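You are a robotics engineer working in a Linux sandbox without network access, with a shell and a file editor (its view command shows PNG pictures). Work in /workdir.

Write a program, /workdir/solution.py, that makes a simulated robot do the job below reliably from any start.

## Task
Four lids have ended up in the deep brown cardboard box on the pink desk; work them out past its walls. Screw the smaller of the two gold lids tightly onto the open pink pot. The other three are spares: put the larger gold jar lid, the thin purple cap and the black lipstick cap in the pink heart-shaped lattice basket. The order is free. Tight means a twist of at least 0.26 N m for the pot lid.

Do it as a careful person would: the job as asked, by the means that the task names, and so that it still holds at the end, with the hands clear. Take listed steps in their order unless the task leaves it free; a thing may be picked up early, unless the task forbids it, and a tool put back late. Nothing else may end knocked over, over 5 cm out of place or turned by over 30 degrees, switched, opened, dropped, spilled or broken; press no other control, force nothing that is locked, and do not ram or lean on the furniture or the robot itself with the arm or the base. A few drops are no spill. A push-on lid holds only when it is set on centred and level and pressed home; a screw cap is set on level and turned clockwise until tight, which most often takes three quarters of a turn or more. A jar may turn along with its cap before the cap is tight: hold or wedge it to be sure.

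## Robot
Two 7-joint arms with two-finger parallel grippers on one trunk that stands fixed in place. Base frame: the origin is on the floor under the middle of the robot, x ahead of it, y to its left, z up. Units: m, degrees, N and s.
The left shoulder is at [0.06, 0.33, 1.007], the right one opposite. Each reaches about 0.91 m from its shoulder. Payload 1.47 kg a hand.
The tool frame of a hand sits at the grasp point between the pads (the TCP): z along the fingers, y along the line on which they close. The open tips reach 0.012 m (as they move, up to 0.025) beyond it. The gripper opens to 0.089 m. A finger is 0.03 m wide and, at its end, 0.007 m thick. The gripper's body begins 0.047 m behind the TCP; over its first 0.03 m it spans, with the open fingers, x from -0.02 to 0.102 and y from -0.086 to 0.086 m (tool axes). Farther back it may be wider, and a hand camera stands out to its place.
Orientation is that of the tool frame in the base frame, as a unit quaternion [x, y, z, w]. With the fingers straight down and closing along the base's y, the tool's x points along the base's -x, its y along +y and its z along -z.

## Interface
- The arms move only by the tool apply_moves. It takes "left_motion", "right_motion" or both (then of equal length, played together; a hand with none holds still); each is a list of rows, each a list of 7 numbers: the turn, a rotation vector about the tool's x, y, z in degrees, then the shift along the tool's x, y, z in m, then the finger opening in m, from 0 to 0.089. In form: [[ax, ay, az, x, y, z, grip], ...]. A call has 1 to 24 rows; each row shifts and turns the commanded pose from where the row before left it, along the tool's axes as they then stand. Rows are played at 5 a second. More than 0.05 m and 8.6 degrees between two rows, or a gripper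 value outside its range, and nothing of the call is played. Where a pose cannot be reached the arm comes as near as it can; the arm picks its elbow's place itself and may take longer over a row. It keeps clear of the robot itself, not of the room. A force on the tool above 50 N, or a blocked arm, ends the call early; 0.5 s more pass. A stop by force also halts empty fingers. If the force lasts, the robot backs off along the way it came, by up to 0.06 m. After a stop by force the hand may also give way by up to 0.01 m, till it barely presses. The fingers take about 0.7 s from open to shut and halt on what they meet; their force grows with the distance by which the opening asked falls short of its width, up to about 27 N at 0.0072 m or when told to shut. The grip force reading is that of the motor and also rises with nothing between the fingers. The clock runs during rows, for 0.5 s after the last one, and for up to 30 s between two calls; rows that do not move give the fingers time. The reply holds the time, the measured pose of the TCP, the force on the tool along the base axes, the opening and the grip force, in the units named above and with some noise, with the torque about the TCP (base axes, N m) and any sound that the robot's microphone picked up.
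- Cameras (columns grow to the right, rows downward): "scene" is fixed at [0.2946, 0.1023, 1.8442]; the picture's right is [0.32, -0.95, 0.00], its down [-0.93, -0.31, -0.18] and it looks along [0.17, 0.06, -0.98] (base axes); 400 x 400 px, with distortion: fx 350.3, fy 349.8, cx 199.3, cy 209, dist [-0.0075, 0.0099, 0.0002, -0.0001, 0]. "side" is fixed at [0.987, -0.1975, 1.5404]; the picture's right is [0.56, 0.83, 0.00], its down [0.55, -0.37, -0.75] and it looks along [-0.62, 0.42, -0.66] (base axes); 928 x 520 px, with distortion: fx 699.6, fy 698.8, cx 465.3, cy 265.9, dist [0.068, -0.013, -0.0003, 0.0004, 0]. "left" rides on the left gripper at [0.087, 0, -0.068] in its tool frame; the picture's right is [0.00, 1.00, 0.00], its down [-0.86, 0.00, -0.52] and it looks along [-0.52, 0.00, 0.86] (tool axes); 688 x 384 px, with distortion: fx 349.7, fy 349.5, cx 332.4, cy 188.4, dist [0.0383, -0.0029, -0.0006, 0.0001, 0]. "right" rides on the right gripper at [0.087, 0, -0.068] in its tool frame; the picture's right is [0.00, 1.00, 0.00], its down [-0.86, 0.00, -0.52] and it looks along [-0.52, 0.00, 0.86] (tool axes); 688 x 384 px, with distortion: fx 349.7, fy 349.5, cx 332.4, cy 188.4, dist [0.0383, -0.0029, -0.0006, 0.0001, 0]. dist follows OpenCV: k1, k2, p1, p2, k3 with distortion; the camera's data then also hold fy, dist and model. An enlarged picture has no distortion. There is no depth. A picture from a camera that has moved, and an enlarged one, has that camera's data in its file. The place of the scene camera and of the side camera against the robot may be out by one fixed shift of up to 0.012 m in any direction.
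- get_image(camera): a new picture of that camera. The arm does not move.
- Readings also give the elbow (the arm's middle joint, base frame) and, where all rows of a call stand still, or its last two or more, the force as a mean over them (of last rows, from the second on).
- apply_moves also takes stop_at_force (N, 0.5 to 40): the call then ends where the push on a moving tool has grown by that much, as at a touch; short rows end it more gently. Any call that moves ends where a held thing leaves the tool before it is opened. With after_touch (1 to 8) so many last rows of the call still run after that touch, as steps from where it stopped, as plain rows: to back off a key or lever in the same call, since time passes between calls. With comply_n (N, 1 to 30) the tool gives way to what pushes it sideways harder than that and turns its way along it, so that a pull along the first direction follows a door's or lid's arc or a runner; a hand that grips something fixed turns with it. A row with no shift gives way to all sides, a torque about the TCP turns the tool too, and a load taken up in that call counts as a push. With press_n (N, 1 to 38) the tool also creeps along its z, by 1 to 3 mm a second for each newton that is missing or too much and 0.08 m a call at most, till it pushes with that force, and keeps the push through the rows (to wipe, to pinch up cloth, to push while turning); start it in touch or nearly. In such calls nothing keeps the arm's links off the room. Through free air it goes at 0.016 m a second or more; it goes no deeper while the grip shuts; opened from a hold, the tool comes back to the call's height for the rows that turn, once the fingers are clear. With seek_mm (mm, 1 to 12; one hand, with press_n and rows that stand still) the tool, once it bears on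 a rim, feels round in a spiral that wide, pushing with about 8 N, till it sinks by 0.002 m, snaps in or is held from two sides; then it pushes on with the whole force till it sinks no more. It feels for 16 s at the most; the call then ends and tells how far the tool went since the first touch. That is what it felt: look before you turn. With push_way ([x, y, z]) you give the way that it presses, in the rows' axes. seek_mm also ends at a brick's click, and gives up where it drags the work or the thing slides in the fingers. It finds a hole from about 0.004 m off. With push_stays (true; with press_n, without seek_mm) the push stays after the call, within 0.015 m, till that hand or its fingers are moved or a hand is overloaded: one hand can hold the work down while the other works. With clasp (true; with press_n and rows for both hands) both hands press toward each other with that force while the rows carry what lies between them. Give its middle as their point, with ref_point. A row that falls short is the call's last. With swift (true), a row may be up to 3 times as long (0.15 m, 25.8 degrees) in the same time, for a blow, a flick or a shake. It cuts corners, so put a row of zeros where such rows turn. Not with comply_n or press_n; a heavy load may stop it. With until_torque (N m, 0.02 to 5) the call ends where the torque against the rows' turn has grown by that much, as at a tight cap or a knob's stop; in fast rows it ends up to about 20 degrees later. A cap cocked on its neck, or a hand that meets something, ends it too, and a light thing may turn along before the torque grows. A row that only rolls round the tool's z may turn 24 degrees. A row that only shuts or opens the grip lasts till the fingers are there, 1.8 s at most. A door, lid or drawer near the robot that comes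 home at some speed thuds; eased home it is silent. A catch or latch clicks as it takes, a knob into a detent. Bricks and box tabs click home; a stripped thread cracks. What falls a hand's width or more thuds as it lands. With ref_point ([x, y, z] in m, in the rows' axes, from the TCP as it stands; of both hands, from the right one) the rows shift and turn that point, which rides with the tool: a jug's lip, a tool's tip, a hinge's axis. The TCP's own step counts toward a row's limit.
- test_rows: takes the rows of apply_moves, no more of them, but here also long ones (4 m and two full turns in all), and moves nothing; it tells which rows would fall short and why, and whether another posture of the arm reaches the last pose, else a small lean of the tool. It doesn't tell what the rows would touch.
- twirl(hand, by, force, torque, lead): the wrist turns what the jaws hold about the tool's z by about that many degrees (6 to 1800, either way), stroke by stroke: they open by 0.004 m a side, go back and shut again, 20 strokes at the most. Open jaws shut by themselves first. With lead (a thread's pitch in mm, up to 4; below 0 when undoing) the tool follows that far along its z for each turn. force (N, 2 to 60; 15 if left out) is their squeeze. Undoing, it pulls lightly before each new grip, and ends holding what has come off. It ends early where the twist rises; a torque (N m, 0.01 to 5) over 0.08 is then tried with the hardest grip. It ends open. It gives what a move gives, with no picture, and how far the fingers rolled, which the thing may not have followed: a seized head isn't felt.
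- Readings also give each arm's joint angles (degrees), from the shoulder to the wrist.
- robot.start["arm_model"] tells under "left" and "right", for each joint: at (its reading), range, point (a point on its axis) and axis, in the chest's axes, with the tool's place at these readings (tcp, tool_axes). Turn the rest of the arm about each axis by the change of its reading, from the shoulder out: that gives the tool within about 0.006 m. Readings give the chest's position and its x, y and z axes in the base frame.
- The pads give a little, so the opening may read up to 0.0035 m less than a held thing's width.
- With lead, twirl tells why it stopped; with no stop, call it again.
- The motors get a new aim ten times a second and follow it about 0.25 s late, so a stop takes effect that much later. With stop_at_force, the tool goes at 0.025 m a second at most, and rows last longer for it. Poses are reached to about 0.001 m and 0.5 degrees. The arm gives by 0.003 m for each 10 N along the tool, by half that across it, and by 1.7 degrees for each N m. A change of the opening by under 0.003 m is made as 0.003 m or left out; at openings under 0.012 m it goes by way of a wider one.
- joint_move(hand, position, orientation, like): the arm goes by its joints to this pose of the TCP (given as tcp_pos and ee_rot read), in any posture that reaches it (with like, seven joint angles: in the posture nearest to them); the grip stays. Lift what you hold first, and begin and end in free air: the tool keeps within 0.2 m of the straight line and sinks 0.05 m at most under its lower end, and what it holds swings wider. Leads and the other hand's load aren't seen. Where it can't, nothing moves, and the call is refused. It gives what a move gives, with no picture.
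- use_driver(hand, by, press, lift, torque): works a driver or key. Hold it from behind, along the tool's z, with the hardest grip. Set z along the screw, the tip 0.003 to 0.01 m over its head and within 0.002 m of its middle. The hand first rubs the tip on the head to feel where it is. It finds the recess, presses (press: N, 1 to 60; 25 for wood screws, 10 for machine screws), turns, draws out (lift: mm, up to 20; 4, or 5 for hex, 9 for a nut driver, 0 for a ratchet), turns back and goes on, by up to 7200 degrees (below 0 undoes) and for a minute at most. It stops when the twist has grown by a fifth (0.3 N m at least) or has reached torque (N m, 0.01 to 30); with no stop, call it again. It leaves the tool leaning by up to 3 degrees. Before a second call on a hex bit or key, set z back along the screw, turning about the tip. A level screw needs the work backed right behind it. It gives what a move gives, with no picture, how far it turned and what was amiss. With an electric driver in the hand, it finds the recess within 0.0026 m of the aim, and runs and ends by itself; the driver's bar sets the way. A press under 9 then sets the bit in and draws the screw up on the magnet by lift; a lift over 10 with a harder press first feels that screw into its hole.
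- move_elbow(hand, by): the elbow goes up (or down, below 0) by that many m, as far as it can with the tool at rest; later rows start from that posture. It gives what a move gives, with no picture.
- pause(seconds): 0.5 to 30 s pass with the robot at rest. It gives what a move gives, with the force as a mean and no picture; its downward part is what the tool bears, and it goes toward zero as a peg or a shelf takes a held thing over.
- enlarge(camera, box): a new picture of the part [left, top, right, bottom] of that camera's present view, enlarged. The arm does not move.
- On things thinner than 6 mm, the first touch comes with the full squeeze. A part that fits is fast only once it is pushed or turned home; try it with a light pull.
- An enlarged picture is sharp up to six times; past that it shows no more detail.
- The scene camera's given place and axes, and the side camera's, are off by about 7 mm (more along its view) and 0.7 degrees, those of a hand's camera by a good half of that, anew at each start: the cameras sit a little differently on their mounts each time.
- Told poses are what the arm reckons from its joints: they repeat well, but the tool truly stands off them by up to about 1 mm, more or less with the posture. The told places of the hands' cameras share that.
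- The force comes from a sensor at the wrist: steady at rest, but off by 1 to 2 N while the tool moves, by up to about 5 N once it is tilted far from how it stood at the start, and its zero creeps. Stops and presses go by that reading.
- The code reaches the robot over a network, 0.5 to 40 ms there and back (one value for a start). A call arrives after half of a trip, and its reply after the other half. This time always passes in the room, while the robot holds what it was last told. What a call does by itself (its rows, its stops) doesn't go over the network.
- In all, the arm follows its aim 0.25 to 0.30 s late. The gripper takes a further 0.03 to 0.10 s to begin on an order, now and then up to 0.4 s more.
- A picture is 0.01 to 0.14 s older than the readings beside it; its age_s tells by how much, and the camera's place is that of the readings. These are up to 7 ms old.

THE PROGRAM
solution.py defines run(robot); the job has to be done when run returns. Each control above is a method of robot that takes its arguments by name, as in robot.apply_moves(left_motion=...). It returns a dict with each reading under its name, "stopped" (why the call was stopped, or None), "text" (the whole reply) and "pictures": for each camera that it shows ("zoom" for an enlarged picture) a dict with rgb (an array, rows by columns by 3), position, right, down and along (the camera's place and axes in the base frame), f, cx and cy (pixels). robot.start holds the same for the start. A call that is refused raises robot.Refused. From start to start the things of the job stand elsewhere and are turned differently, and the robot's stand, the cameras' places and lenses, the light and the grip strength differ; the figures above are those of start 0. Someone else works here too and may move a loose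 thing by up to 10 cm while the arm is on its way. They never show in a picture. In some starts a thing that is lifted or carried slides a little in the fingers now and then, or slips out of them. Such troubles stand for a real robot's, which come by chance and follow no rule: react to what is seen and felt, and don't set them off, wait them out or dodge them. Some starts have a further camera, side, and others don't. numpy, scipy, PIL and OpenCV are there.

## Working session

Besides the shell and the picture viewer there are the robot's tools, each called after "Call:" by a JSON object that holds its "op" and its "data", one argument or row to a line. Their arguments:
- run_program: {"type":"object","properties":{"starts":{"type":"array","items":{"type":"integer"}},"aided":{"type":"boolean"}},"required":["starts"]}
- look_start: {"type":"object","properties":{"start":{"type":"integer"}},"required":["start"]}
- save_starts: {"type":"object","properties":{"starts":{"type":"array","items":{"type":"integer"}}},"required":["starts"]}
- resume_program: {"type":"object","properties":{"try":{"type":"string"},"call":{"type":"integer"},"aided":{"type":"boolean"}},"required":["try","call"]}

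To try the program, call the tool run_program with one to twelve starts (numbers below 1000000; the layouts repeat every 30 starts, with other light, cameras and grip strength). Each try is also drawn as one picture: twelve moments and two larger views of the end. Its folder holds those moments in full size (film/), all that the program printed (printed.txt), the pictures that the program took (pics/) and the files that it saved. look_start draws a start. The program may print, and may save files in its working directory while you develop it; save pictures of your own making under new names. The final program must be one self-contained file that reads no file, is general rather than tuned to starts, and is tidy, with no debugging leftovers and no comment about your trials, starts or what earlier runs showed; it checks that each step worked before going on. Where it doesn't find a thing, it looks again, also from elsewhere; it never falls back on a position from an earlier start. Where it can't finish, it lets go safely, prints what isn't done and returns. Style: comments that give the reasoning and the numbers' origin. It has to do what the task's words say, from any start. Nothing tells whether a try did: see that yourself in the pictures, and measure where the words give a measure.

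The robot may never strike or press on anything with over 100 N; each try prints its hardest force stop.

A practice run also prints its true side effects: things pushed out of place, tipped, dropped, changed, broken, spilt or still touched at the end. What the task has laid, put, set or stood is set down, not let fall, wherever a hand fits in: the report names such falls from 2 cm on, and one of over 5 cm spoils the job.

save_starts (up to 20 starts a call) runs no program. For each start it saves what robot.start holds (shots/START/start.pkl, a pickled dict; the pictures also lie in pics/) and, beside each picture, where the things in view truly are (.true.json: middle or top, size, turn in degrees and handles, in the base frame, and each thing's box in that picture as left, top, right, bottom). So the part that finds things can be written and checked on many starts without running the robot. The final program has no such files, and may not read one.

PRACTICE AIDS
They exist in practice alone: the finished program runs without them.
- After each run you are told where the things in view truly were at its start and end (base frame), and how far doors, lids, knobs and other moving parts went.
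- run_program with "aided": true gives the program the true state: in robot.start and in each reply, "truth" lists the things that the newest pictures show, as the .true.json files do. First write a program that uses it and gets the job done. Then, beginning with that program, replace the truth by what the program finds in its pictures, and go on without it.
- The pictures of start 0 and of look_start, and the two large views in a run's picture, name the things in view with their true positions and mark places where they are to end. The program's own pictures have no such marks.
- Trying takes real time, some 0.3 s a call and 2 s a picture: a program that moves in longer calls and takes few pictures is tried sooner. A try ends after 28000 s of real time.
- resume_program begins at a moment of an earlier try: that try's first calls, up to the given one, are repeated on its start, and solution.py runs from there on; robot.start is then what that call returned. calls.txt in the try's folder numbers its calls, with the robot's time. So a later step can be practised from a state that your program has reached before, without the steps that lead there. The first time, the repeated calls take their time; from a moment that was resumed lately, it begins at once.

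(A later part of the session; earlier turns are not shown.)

View /workdir/dev/m.png

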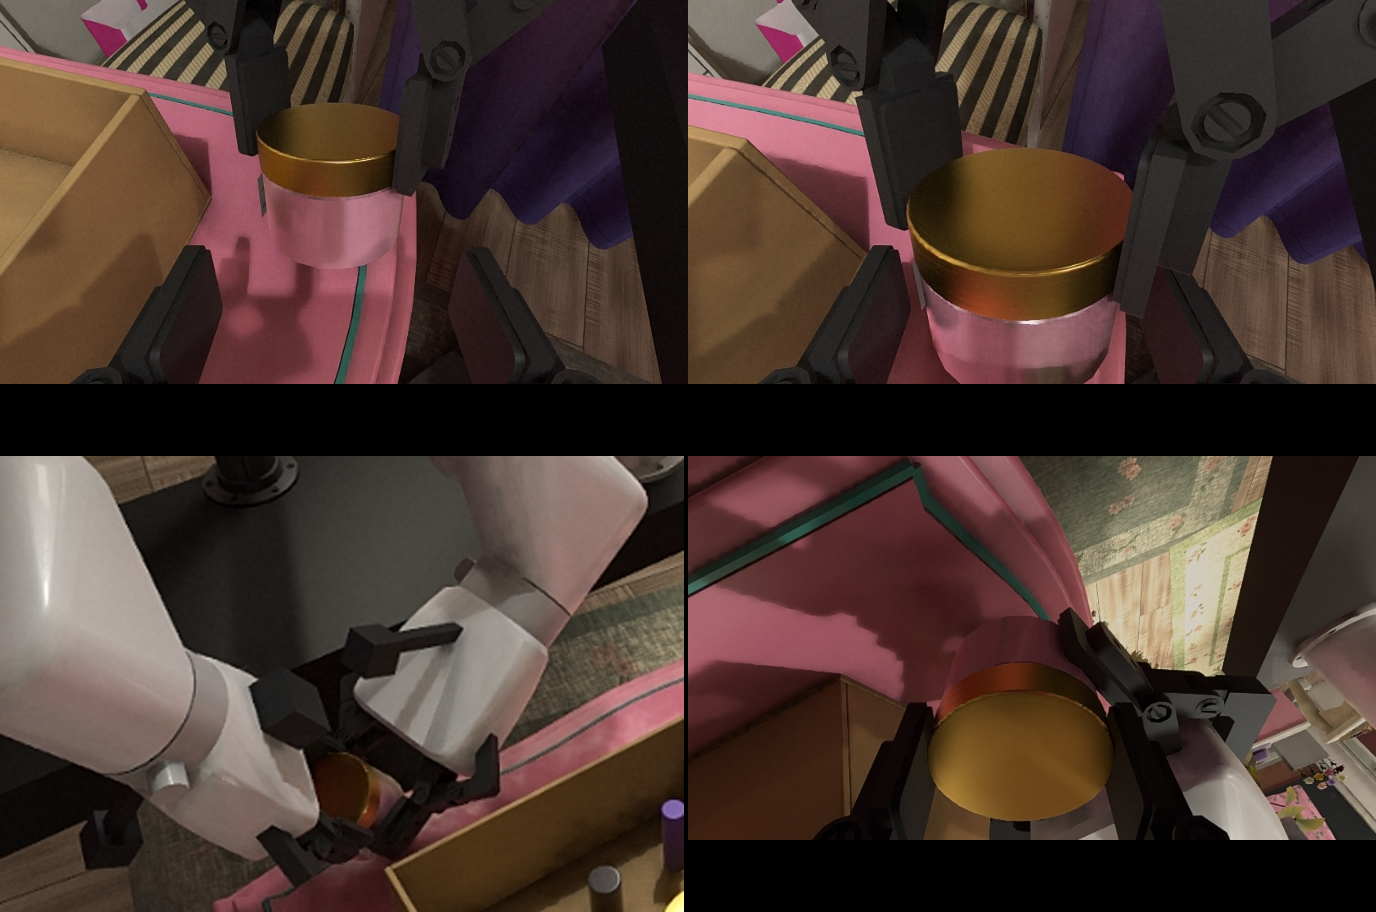

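```bash
cd /workdir && ls -la . dev runs && cat dev/lib0.py && cat dev/geo.py && cat dev/vis.py
```

```text
.:
total 40
drwxr-xr-x  7 agent agent 4096 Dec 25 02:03 .
drwxr-xr-x 22 root  root  4096 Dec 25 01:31 ..
drwxr-xr-x  2 agent agent 4096 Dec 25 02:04 dev
drwxr-xr-x  2 agent agent 4096 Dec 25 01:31 pics
drwxr-xr-x 13 agent agent 4096 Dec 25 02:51 runs
drwxr-xr-x 32 agent agent 4096 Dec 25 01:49 shots
-rw-r--r--  1 agent agent 4342 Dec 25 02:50 solution.py
drwxr-xr-x  3 agent agent 4096 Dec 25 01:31 start0

dev:
total 12916
drwxr-xr-x 2 agent agent    4096 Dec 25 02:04 .
drwxr-xr-x 7 agent agent    4096 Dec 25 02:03 ..
-rw-r--r-- 1 agent agent    3225 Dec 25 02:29 geo.py
-rw-r--r-- 1 agent agent    3336 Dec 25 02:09 lib0.py
-rw-r--r-- 1 agent agent 1481426 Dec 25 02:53 m.png
-rw-r--r-- 1 agent agent 2624448 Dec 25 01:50 m_left.png
-rw-r--r-- 1 agent agent 2571782 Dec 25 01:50 m_right.png
-rw-r--r-- 1 agent agent 3389358 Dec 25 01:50 m_scene.png
-rw-r--r-- 1 agent agent 3119415 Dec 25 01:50 m_side.png
-rw-r--r-- 1 agent agent     642 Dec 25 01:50 mont.py
-rw-r--r-- 1 agent agent     566 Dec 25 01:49 summ.py
-rw-r--r-- 1 agent agent    1466 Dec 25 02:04 t1.py
-rw-r--r-- 1 agent agent    1817 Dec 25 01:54 vis.py

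runs:
total 52
drwxr-xr-x 13 agent agent 4096 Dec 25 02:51 .
drwxr-xr-x  7 agent agent 4096 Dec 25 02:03 ..
drwxr-xr-x  4 agent agent 4096 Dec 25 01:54 003_start0
drwxr-xr-x  4 agent agent 4096 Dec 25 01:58 004_start0
drwxr-xr-x  4 agent agent 4096 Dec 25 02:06 005_start0
drwxr-xr-x  4 agent agent 4096 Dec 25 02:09 006_start0
drwxr-xr-x  4 agent agent 4096 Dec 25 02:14 007_start0
drwxr-xr-x  4 agent agent 4096 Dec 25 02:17 008_start0
drwxr-xr-x  4 agent agent 4096 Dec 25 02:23 009_start0
drwxr-xr-x  4 agent agent 4096 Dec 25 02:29 010_start0
drwxr-xr-x  4 agent agent 4096 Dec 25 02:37 011_start0
drwxr-xr-x  4 agent agent 4096 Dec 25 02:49 012_start0
drwxr-xr-x  4 agent agent 4096 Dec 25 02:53 013_start0
import numpy as np, pickle, time
from scipy.spatial.transform import Rotation as Rot
DOWN=np.diag([-1.,1,-1])
def Rz(d): return Rot.from_euler('z',d,degrees=True).as_matrix()
def Ry(d): return Rot.from_euler('y',d,degrees=True).as_matrix()
def Rx(d): return Rot.from_euler('x',d,degrees=True).as_matrix()
class B:
    def __init__(s,robot):
        s.r=robot; s.last=robot.start; s.n=0; s.grip={h:robot.start[h+'_gripper_width'] for h in('left','right')}
    def pose(s,h):
        return np.array(s.last[h+'_tcp_pos']),Rot.from_quat(s.last[h+'_ee_rot']).as_matrix()
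    def rows(s,h,p,R,g,step=0.04,ang=8):
        p0,R0=s.pose(h); p=np.array(p,float)
        rv=Rot.from_matrix(R0.T@R).as_rotvec(degrees=True)
        n=int(max(1,np.ceil(np.linalg.norm(p-p0)/step),np.ceil(np.linalg.norm(rv)/ang)))
        out=[];Rc=R0
        for i in range(n):
            out.append([*(rv/n),*(Rc.T@(p-p0)/n),g]); Rc=Rc@Rot.from_rotvec(rv/n,degrees=True).as_matrix()
        return [[float(v) for v in r] for r in out]
    def go(s,h,p,R=None,g=None,step=0.04,ang=8,hold=0,**k):
        if R is None: R=s.pose(h)[1]
        if g is not None: s.grip[h]=g
        rows=s.rows(h,p,R,min(0.089,s.grip[h]),step,ang)+[[0,0,0,0,0,0,min(0.089,s.grip[h])]]*hold
        while rows:
            s.last=s.r.apply_moves(**{h+'_motion':rows[:24]},**k); rows=rows[24:]
            if s.last['stopped']: break
        q,Q=s.pose(h)
        print(h,'go',np.round(p,4),'err',np.round((q-p)*1000,1),round(np.degrees(Rot.from_matrix(Q.T@R).magnitude()),1),'stop',s.last['stopped'],'F',s.last[h+'_wrist_force'],'T',s.last[h+'_wrist_torque'],'w',s.last[h+'_gripper_width'],s.last[h+'_gripper_force'],'J',s.last[h+'_joint angles'],'t',s.last['time'],list(s.last.get('pictures',{})))
        return s.last
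    def snap(s,cam,name,box=None):
        r=s.r.get_image(camera=cam) if box is None else s.r.enlarge(camera=cam,box=box)
        pickle.dump((r,s.last),open(name+'.pkl','wb'))
        return r
def look(cam_pos,target,xhint):
    """tool pose that puts the hand camera at cam_pos looking at target; xhint: picture's up"""
    a=np.array(target,float)-cam_pos;a/=np.linalg.norm(a)
    d=-np.array(xhint,float);d-=a*(d@a);d/=np.linalg.norm(d);r=np.cross(d,a)
    C=np.array([[0,1,0],[-.856,0,-.517],[-.517,0,.856]]).T
    R=np.c_[r,d,a]@np.linalg.inv(C);R=Rot.from_matrix(R).as_matrix()
    return np.array(cam_pos)-R@[.087,0,-.068],R
def show(r,h,tag=''):
    extra=[l for l in r['text'].split('\n') if not l.startswith(('left_','right_','chest','time'))]
    print(tag,'p',r[h+'_tcp_pos'],'F',r[h+'_wrist_force'],'T',r[h+'_wrist_torque'],'w',r[h+'_gripper_width'],r[h+'_gripper_force'],'J7',r[h+'_joint angles'][6],'stop',r['stopped'],extra,'t',r['time'])
def tr(b,cam,names):
    r=b.r.get_image(camera=cam)
    for t in r['truth']:
        if any(n in t['name'] for n in names): print('   truth',t)
def yaws(b,cam):
    r=b.r.get_image(camera=cam)
    return [(t['name'][:4],t['centre'],t['yaw'],t['tilt']) for t in r['truth'] if t['name'] in('pot lid','rose balm pot')]
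def brief(r,h):
    ex=[l[:90] for l in r['text'].split('\n') if not l.startswith(('left_','right_','chest','time','left joints','right joints'))]
    return f"p {r[h+'_tcp_pos']} F {r[h+'_wrist_force']} T {r[h+'_wrist_torque']} w {r[h+'_gripper_width']} J7 {r[h+'_joint angles'][6]} {ex}"
import numpy as np
from scipy.spatial.transform import Rotation as Rot
DOWN=np.diag([-1.,1,-1])
def Rz(d): return Rot.from_euler('z',d,degrees=True).as_matrix()
def Ry(d): return Rot.from_euler('y',d,degrees=True).as_matrix()
def Rx(d): return Rot.from_euler('x',d,degrees=True).as_matrix()
def seg(a,b,s=.004):
    a,b=np.array(a,float),np.array(b,float);n=int(np.linalg.norm(b-a)/s)+2
    return a+np.linspace(0,1,n)[:,None]*(b-a)
def prism(poly,axis,half,s=.005):
    """outline poly (u,h) extruded +-half along the other axis"""
    o=np.vstack([seg(poly[i],poly[(i+1)%len(poly)],s)[:-1] for i in range(len(poly))])
    t=np.linspace(-half,half,int(2*half/.008)+2)
    u,h,t=np.repeat(o[:,0],len(t)),np.repeat(o[:,1],len(t)),np.tile(t,len(o))
    return np.c_[u,t,-h] if axis=='x' else np.c_[t,u,-h]
def hand(w):
    a=np.arccos((w/2-.009)/.055);jy,jh=.035+.055*np.cos(a),.091-.055*np.sin(a);tip=jh-.061
    k=a-np.radians(25.5);ky,kh=.035+.056*np.cos(k),.091-.056*np.sin(k)
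    i=w/2
    F=np.vstack([prism([(i,tip),(i+.007,tip),(i+.007,tip+.009),(i+.0135,tip+.009),(i+.016,tip+.045),(jy+.006,jh-.003),(i,tip+.045)],'y',.016),
       prism([(jy+.006,jh-.003),(ky,kh),(ky-.003,kh+.006),(.04,.094)],'y',.007)])
    B=[prism([(-.023,.047),(.023,.047),(.0375,.15),(.0375,.18),(-.0375,.18),(-.0375,.15)],'x',.052,.007),
       prism([(.080,.078),(.104,.064),(.115,.085),(.092,.098)],'x',.013),
       prism([(.035,.115),(.085,.086),(.09,.095),(.037,.126)],'x',.005),
       prism([(-.03,.082),(-.059,.082),(-.059,.118),(-.03,.118)],'x',.02)]
    return np.vstack([F,F*[1,-1,1]]),np.vstack(B)
def sd_box(P,c,yaw,half):
    Q=np.abs((P-c)@Rz(yaw))-half
    return np.linalg.norm(np.maximum(Q,0),axis=-1)+np.minimum(Q.max(-1),0)
def sd_cyl(P,c,r,z0,z1):
    a=np.hypot(P[...,0]-c[0],P[...,1]-c[1])-r;b=np.abs(P[...,2]-(z0+z1)/2)-(z1-z0)/2
    return np.hypot(np.maximum(a,0),np.maximum(b,0))+np.minimum(np.maximum(a,b),0)
def sd_walls(P,c,hx,hy,t,top):
    qx=np.abs(P[...,0]-c[0])-hx;qy=np.abs(P[...,1]-c[1])-hy
    d=np.hypot(np.maximum(qx,0),np.maximum(qy,0))+np.minimum(np.maximum(qx,qy),0)
    a=np.abs(d+t/2)-t/2;b=P[...,2]-top
    return np.hypot(np.maximum(a,0),np.maximum(b,0))+np.minimum(np.maximum(a,b),0)
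class Arm:
    def __init__(s,m,chest):
        s.q0=np.radians(m['at']);s.lim=np.radians(m['range']);s.p=np.array(m['point'])+chest;s.a=np.array(m['axis']);s.a/=np.linalg.norm(s.a,axis=1)[:,None]
        s.t=np.array(m['tcp'])+chest;s.R=Rot.from_matrix(np.array(m['tool_axes']).T).as_matrix()
    def fk(s,q):
        Rs=Rot.from_rotvec(s.a*(q-s.q0)[:,None]).as_matrix();R=np.eye(3);t=np.zeros(3);P=[];A=[]
        for i in range(7):
            P.append(R@s.p[i]+t);A.append(R@s.a[i]);t=t+R@(s.p[i]-Rs[i]@s.p[i]);R=R@Rs[i]
        return R@s.t+t,R@s.R,np.array(P),np.array(A)
    def ik(s,p,R,q,pref=None,it=60):
        q=q.copy()
        for i in range(it):
            t,Q,P,A=s.fk(q);e=np.r_[p-t,.3*Rot.from_matrix(R@Q.T).as_rotvec()]
            J=np.vstack([np.cross(A,t-P).T,.3*A.T]);Ji=J.T@np.linalg.inv(J@J.T+1e-4*np.eye(6))
            dq=Ji@e
            if pref is not None and i<it-10: dq+=(np.eye(7)-Ji@J)@pref(q)
            q=q+dq*min(1,.3/np.abs(dq).max())
        return q,np.linalg.norm(e)
import numpy as np,cv2,pickle,json
def Kd(c):
    return np.array([[c['f'],0,c['cx']],[0,c.get('fy',c['f']),c['cy']],[0,0,1.]]),np.array(c.get('dist',[0]*5),float)
def axes(c):
    M=np.array([c['right'],c['down'],c['along']],float);U,_,V=np.linalg.svd(M);return U@V
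def proj(c,P):
    P=np.atleast_2d(np.array(P,float));K,d=Kd(c);Q=(P-np.array(c['position']))@axes(c).T
    return cv2.projectPoints(Q,np.zeros(3),np.zeros(3),K,d)[0][:,0]
def rays(c,uv):
    K,d=Kd(c);n=cv2.undistortPoints(np.array(uv,float).reshape(-1,1,2),K,d)[:,0]
    v=np.c_[n,np.ones(len(n))]@axes(c);return v/np.linalg.norm(v,axis=1,keepdims=True)
def onz(c,uv,z):
    v=rays(c,uv);o=np.array(c['position']);return o+v*((z-o[2])/v[:,2])[:,None]
def tri(obs):
    A=np.zeros((3,3));b=np.zeros(3)
    for c,uv in obs:
        v=rays(c,[uv])[0];M=np.eye(3)-np.outer(v,v);A+=M;b+=M@np.array(c['position'])
    return np.linalg.solve(A,b)
def load(f):
    r=pickle.load(open(f,'rb'))
    if isinstance(r,tuple): r=r[0]
    return list(r['pictures'].values())[0]
def loadpic(f):
    c=json.load(open(f[:-4]+'.json'));c['rgb']=cv2.imread(f)[:,:,::-1].copy();return c
def crop(c,box,k,lines=(),grid=False):
    x0,y0,x1,y1=box
    im=cv2.resize(c['rgb'][y0:y1,x0:x1,::-1],None,fx=k,fy=k,interpolation=cv2.INTER_CUBIC)
    for L in lines:
        uv=(proj(c,L)-[x0-.5,y0-.5])*k
        cv2.polylines(im,[np.round(uv*16).astype(np.int32)],False,(0,255,0),1,cv2.LINE_AA,4)
    return im
def plane_view(c,o,u,v,n,m,res):
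    """picture resampled on the plane o+u*a+v*b"""
    a,b=np.meshgrid((np.arange(n)-n/2)*res,(np.arange(m)-m/2)*res)
    P=np.array(o)+a[...,None]*np.array(u)+b[...,None]*np.array(v)
    uv=proj(c,P.reshape(-1,3)).reshape(m,n,2).astype(np.float32)
    return cv2.remap(c['rgb'][:,:,::-1].copy(),uv[...,0],uv[...,1],cv2.INTER_CUBIC)
```

```bash
cd /workdir && cat solution.py | tail -120; cat dev/mont.py dev/summ.py; cat shots/0/pics/000_scene.true.json | head -150
```

```text
import numpy as np, pickle, time
from scipy.spatial.transform import Rotation as Rot
DOWN=np.diag([-1.,1,-1])
def Rz(d): return Rot.from_euler('z',d,degrees=True).as_matrix()
def Ry(d): return Rot.from_euler('y',d,degrees=True).as_matrix()
def Rx(d): return Rot.from_euler('x',d,degrees=True).as_matrix()
class B:
    def __init__(s,robot):
        s.r=robot; s.last=robot.start; s.n=0; s.grip={h:robot.start[h+'_gripper_width'] for h in('left','right')}
    def pose(s,h):
        return np.array(s.last[h+'_tcp_pos']),Rot.from_quat(s.last[h+'_ee_rot']).as_matrix()
    def rows(s,h,p,R,g,step=0.04,ang=8):
        p0,R0=s.pose(h); p=np.array(p,float)
        rv=Rot.from_matrix(R0.T@R).as_rotvec(degrees=True)
        n=int(max(1,np.ceil(np.linalg.norm(p-p0)/step),np.ceil(np.linalg.norm(rv)/ang)))
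        out=[];Rc=R0
        for i in range(n):
            out.append([*(rv/n),*(Rc.T@(p-p0)/n),g]); Rc=Rc@Rot.from_rotvec(rv/n,degrees=True).as_matrix()
        return [[float(v) for v in r] for r in out]
    def go(s,h,p,R=None,g=None,step=0.04,ang=8,hold=0,**k):
        if R is None: R=s.pose(h)[1]
        if g is not None: s.grip[h]=g
        rows=s.rows(h,p,R,min(0.089,s.grip[h]),step,ang)+[[0,0,0,0,0,0,min(0.089,s.grip[h])]]*hold
        while rows:
            s.last=s.r.apply_moves(**{h+'_motion':rows[:24]},**k); rows=rows[24:]
            if s.last['stopped']: break
        q,Q=s.pose(h)
        print(h,'go',np.round(p,4),'err',np.round((q-p)*1000,1),round(np.degrees(Rot.from_matrix(Q.T@R).magnitude()),1),'stop',s.last['stopped'],'F',s.last[h+'_wrist_force'],'T',s.last[h+'_wrist_torque'],'w',s.last[h+'_gripper_width'],s.last[h+'_gripper_force'],'J',s.last[h+'_joint angles'],'t',s.last['time'],list(s.last.get('pictures',{})))
        return s.last
    def snap(s,cam,name,box=None):
        r=s.r.get_image(camera=cam) if box is None else s.r.enlarge(camera=cam,box=box)
        pickle.dump((r,s.last),open(name+'.pkl','wb'))
        return r
def look(cam_pos,target,xhint):
    """tool pose that puts the hand camera at cam_pos looking at target; xhint: picture's up"""
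    a=np.array(target,float)-cam_pos;a/=np.linalg.norm(a)
    d=-np.array(xhint,float);d-=a*(d@a);d/=np.linalg.norm(d);r=np.cross(d,a)
    C=np.array([[0,1,0],[-.856,0,-.517],[-.517,0,.856]]).T
    R=np.c_[r,d,a]@np.linalg.inv(C);R=Rot.from_matrix(R).as_matrix()
    return np.array(cam_pos)-R@[.087,0,-.068],R
def show(r,h,tag=''):
    extra=[l for l in r['text'].split('\n') if not l.startswith(('left_','right_','chest','time'))]
    print(tag,'p',r[h+'_tcp_pos'],'F',r[h+'_wrist_force'],'T',r[h+'_wrist_torque'],'w',r[h+'_gripper_width'],r[h+'_gripper_force'],'J7',r[h+'_joint angles'][6],'stop',r['stopped'],extra,'t',r['time'])
def tr(b,cam,names):
    r=b.r.get_image(camera=cam)
    for t in r['truth']:
        if any(n in t['name'] for n in names): print('   truth',t)
def yaws(b,cam):
    r=b.r.get_image(camera=cam)
    return [(t['name'][:4],t['centre'],t['yaw'],t['tilt']) for t in r['truth'] if t['name'] in('pot lid','rose balm pot')]
def brief(r,h):
    ex=[l[:90] for l in r['text'].split('\n') if not l.startswith(('left_','right_','chest','time','left joints','right joints'))]
    return f"p {r[h+'_tcp_pos']} F {r[h+'_wrist_force']} T {r[h+'_wrist_torque']} w {r[h+'_gripper_width']} J7 {r[h+'_joint angles'][6]} {ex}"
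def run(robot):
    b=B(robot);h='right';b.grip[h]=0.
    p,R=b.pose(h)
    az,beta=105,28
    foot=np.array([p[0],p[1],.775]);up=p[2]-.775
    T=Rz(az)@Ry(-beta)@Rz(-az)
    ax=T@[0,0,1];out=T@Rz(az)@[1,0,0]
    base=foot+[0,0,.04]
    RL=np.c_[ax,np.cross(-out,ax),-out];pL=base+.012*ax+.010*out
    b.go('left',[.4,.25,1.0],None,.08)
    b.go('left',pL+.10*out+[0,0,.05],RL)
    b.go(h,p+[0,0,.02],R)
    b.go(h,base+up*ax,T@R,hold=2);print(yaws(b,h))
    b.go('left',pL+.05*out,RL,hold=2);b.snap('left','l0')
    b.go('left',pL,RL,stop_at_force=4,hold=2);b.snap('left','l1');print(brief(b.last,h))
    b.go('left',pL,RL,0.,hold=3);print(brief(b.last,h));b.snap('side','side')
    for i in range(9):
        r=robot.apply_moves(right_motion=[[0,0,2,0,0,0,0]]*2+[[0]*7]*2)
        print(np.round(np.array(r['right_wrist_torque'])@ax,3),np.round(np.array(r['left_wrist_torque'])@ax,3),brief(r,h),r['left_gripper_width'],yaws(b,h) if i%2 else '')
        if np.array(r['right_wrist_torque'])@ax>.42: break
import sys,pickle,numpy as np,cv2
def mont(ims,cols):
    h=max(i.shape[0] for i in ims);w=max(i.shape[1] for i in ims)
    rows=(len(ims)+cols-1)//cols
    M=np.zeros((rows*h,cols*w,3),np.uint8)
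    for k,i in enumerate(ims):
        M[k//cols*h:k//cols*h+i.shape[0],k%cols*w:k%cols*w+i.shape[1]]=i
    return M
if __name__=='__main__':
    cam=sys.argv[1];cols=int(sys.argv[2]);ims=[]
    for s in sys.argv[3:]:
        d=pickle.load(open(f'shots/{s}/start.pkl','rb'))
        im=d['pictures'][cam]['rgb'][:,:,::-1].copy()
        cv2.putText(im,s,(5,20),0,0.7,(0,255,0),2);ims.append(im)
    cv2.imwrite(f'dev/m_{cam}.png',mont(ims,cols))
import json,glob,pickle,os
for s in range(30):
    if not os.path.exists(f'shots/{s}'): continue
    T={}
    for f in glob.glob(f'shots/{s}/pics/*.true.json'):
        for t in json.load(open(f))['things']:
            if t['name']!='finger ring': T[t['name']]=t
    d=pickle.load(open(f'shots/{s}/start.pkl','rb'))
    print('==',s,list(d['pictures']),d['left_tcp_pos'],d['right_tcp_pos'],d['pictures']['scene']['position'])
    for n,t in sorted(T.items()):
        print('   ',n,t.get('centre',t.get('top')),t['size'],t['yaw'],t.get('tilt'),t.get('foot_top_z'))
{"time_s": 0.0, "things": [{"name": "rose balm pot", "centre": [0.397, -0.086, 0.797], "size": [0.06, 0.06, 0.044], "yaw": 96.0, "tilt": 0, "foot_top_z": [0.775, 0.819], "box": [257, 248, 278, 268]}, {"name": "jar lid", "centre": [0.595, 0.07, 0.786], "size": [0.082, 0.082, 0.014], "yaw": -90.0, "tilt": 0, "foot_top_z": [0.779, 0.793], "box": [224, 170, 250, 196]}, {"name": "lattice basket", "top": [0.663, 0.387, 0.779], "size": [0.136, 0.08], "yaw": -90.0}, {"name": "lipstick cap", "centre": [0.535, 0.02, 0.8], "size": [0.022, 0.022, 0.042], "yaw": -90.0, "tilt": 0, "foot_top_z": [0.779, 0.821], "box": [243, 200, 252, 209]}, {"name": "marker cap", "centre": [0.525, 0.08, 0.808], "size": [0.016, 0.016, 0.059], "yaw": -90.0, "tilt": 0, "foot_top_z": [0.779, 0.838], "box": [225, 196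, 232, 206]}, {"name": "gold hair clip", "centre": [0.395, 0.232, 0.78], "size": [0.084, 0.02, 0.011], "yaw": -2.0, "tilt": 0, "foot_top_z": [0.775, 0.786], "box": [169, 214, 174, 223]}, {"name": "finger ring", "centre": [0.479, 0.251, 0.798], "size": [0.021, 0.024, 0.006], "yaw": -79.0, "tilt": 0, "foot_top_z": [0.795, 0.801]}, {"name": "finger ring", "centre": [0.477, 0.282, 0.798], "size": [0.021, 0.024, 0.006], "yaw": -84.0, "tilt": 0, "foot_top_z": [0.795, 0.801]}, {"name": "finger ring", "centre": [0.477, 0.313, 0.798], "size": [0.021, 0.024, 0.006], "yaw": -93.0, "tilt": 0, "foot_top_z": [0.795, 0.801]}, {"name": "finger ring", "centre": [0.522, 0.257, 0.798], "size": [0.021, 0.024, 0.006], "yaw": -82.0, "tilt": 0, "foot_top_z": [0.795, 0.801]}, {"name": "finger ring", "centre": [0.518, 0.284, 0.798], "size": [0.021, 0.024, 0.006], "yaw": -81.0, "tilt": 0, "foot_top_z": [0.795, 0.801]}, {"name": "finger ring", "centre": [0.477, 0.344, 0.798], "size": [0.021, 0.024, 0.006], "yaw": -94.0, "tilt": 0, "foot_top_z": [0.795, 0.801]}, {"name": "finger ring", "centre": [0.519, 0.314, 0.798], "size": [0.021, 0.024, 0.006], "yaw": -80.0, "tilt": 0, "foot_top_z": [0.795, 0.801]}, {"name": "finger ring", "centre": [0.475, 0.371, 0.798], "size": [0.021, 0.024, 0.006], "yaw": -78.0, "tilt": 0, "foot_top_z": [0.795, 0.801]}, {"name": "ring tray", "centre": [0.496, 0.329, 0.791], "size": [0.2, 0.105, 0.032], "yaw": -87.0, "tilt": 0, "foot_top_z": [0.775, 0.807], "box": [113, 161, 185, 211]}, {"name": "finger ring", "centre": [0.514, 0.347, 0.798], "size": [0.021, 0.024, 0.006], "yaw": -79.0, "tilt": 0, "foot_top_z": [0.795, 0.801]}]}
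```

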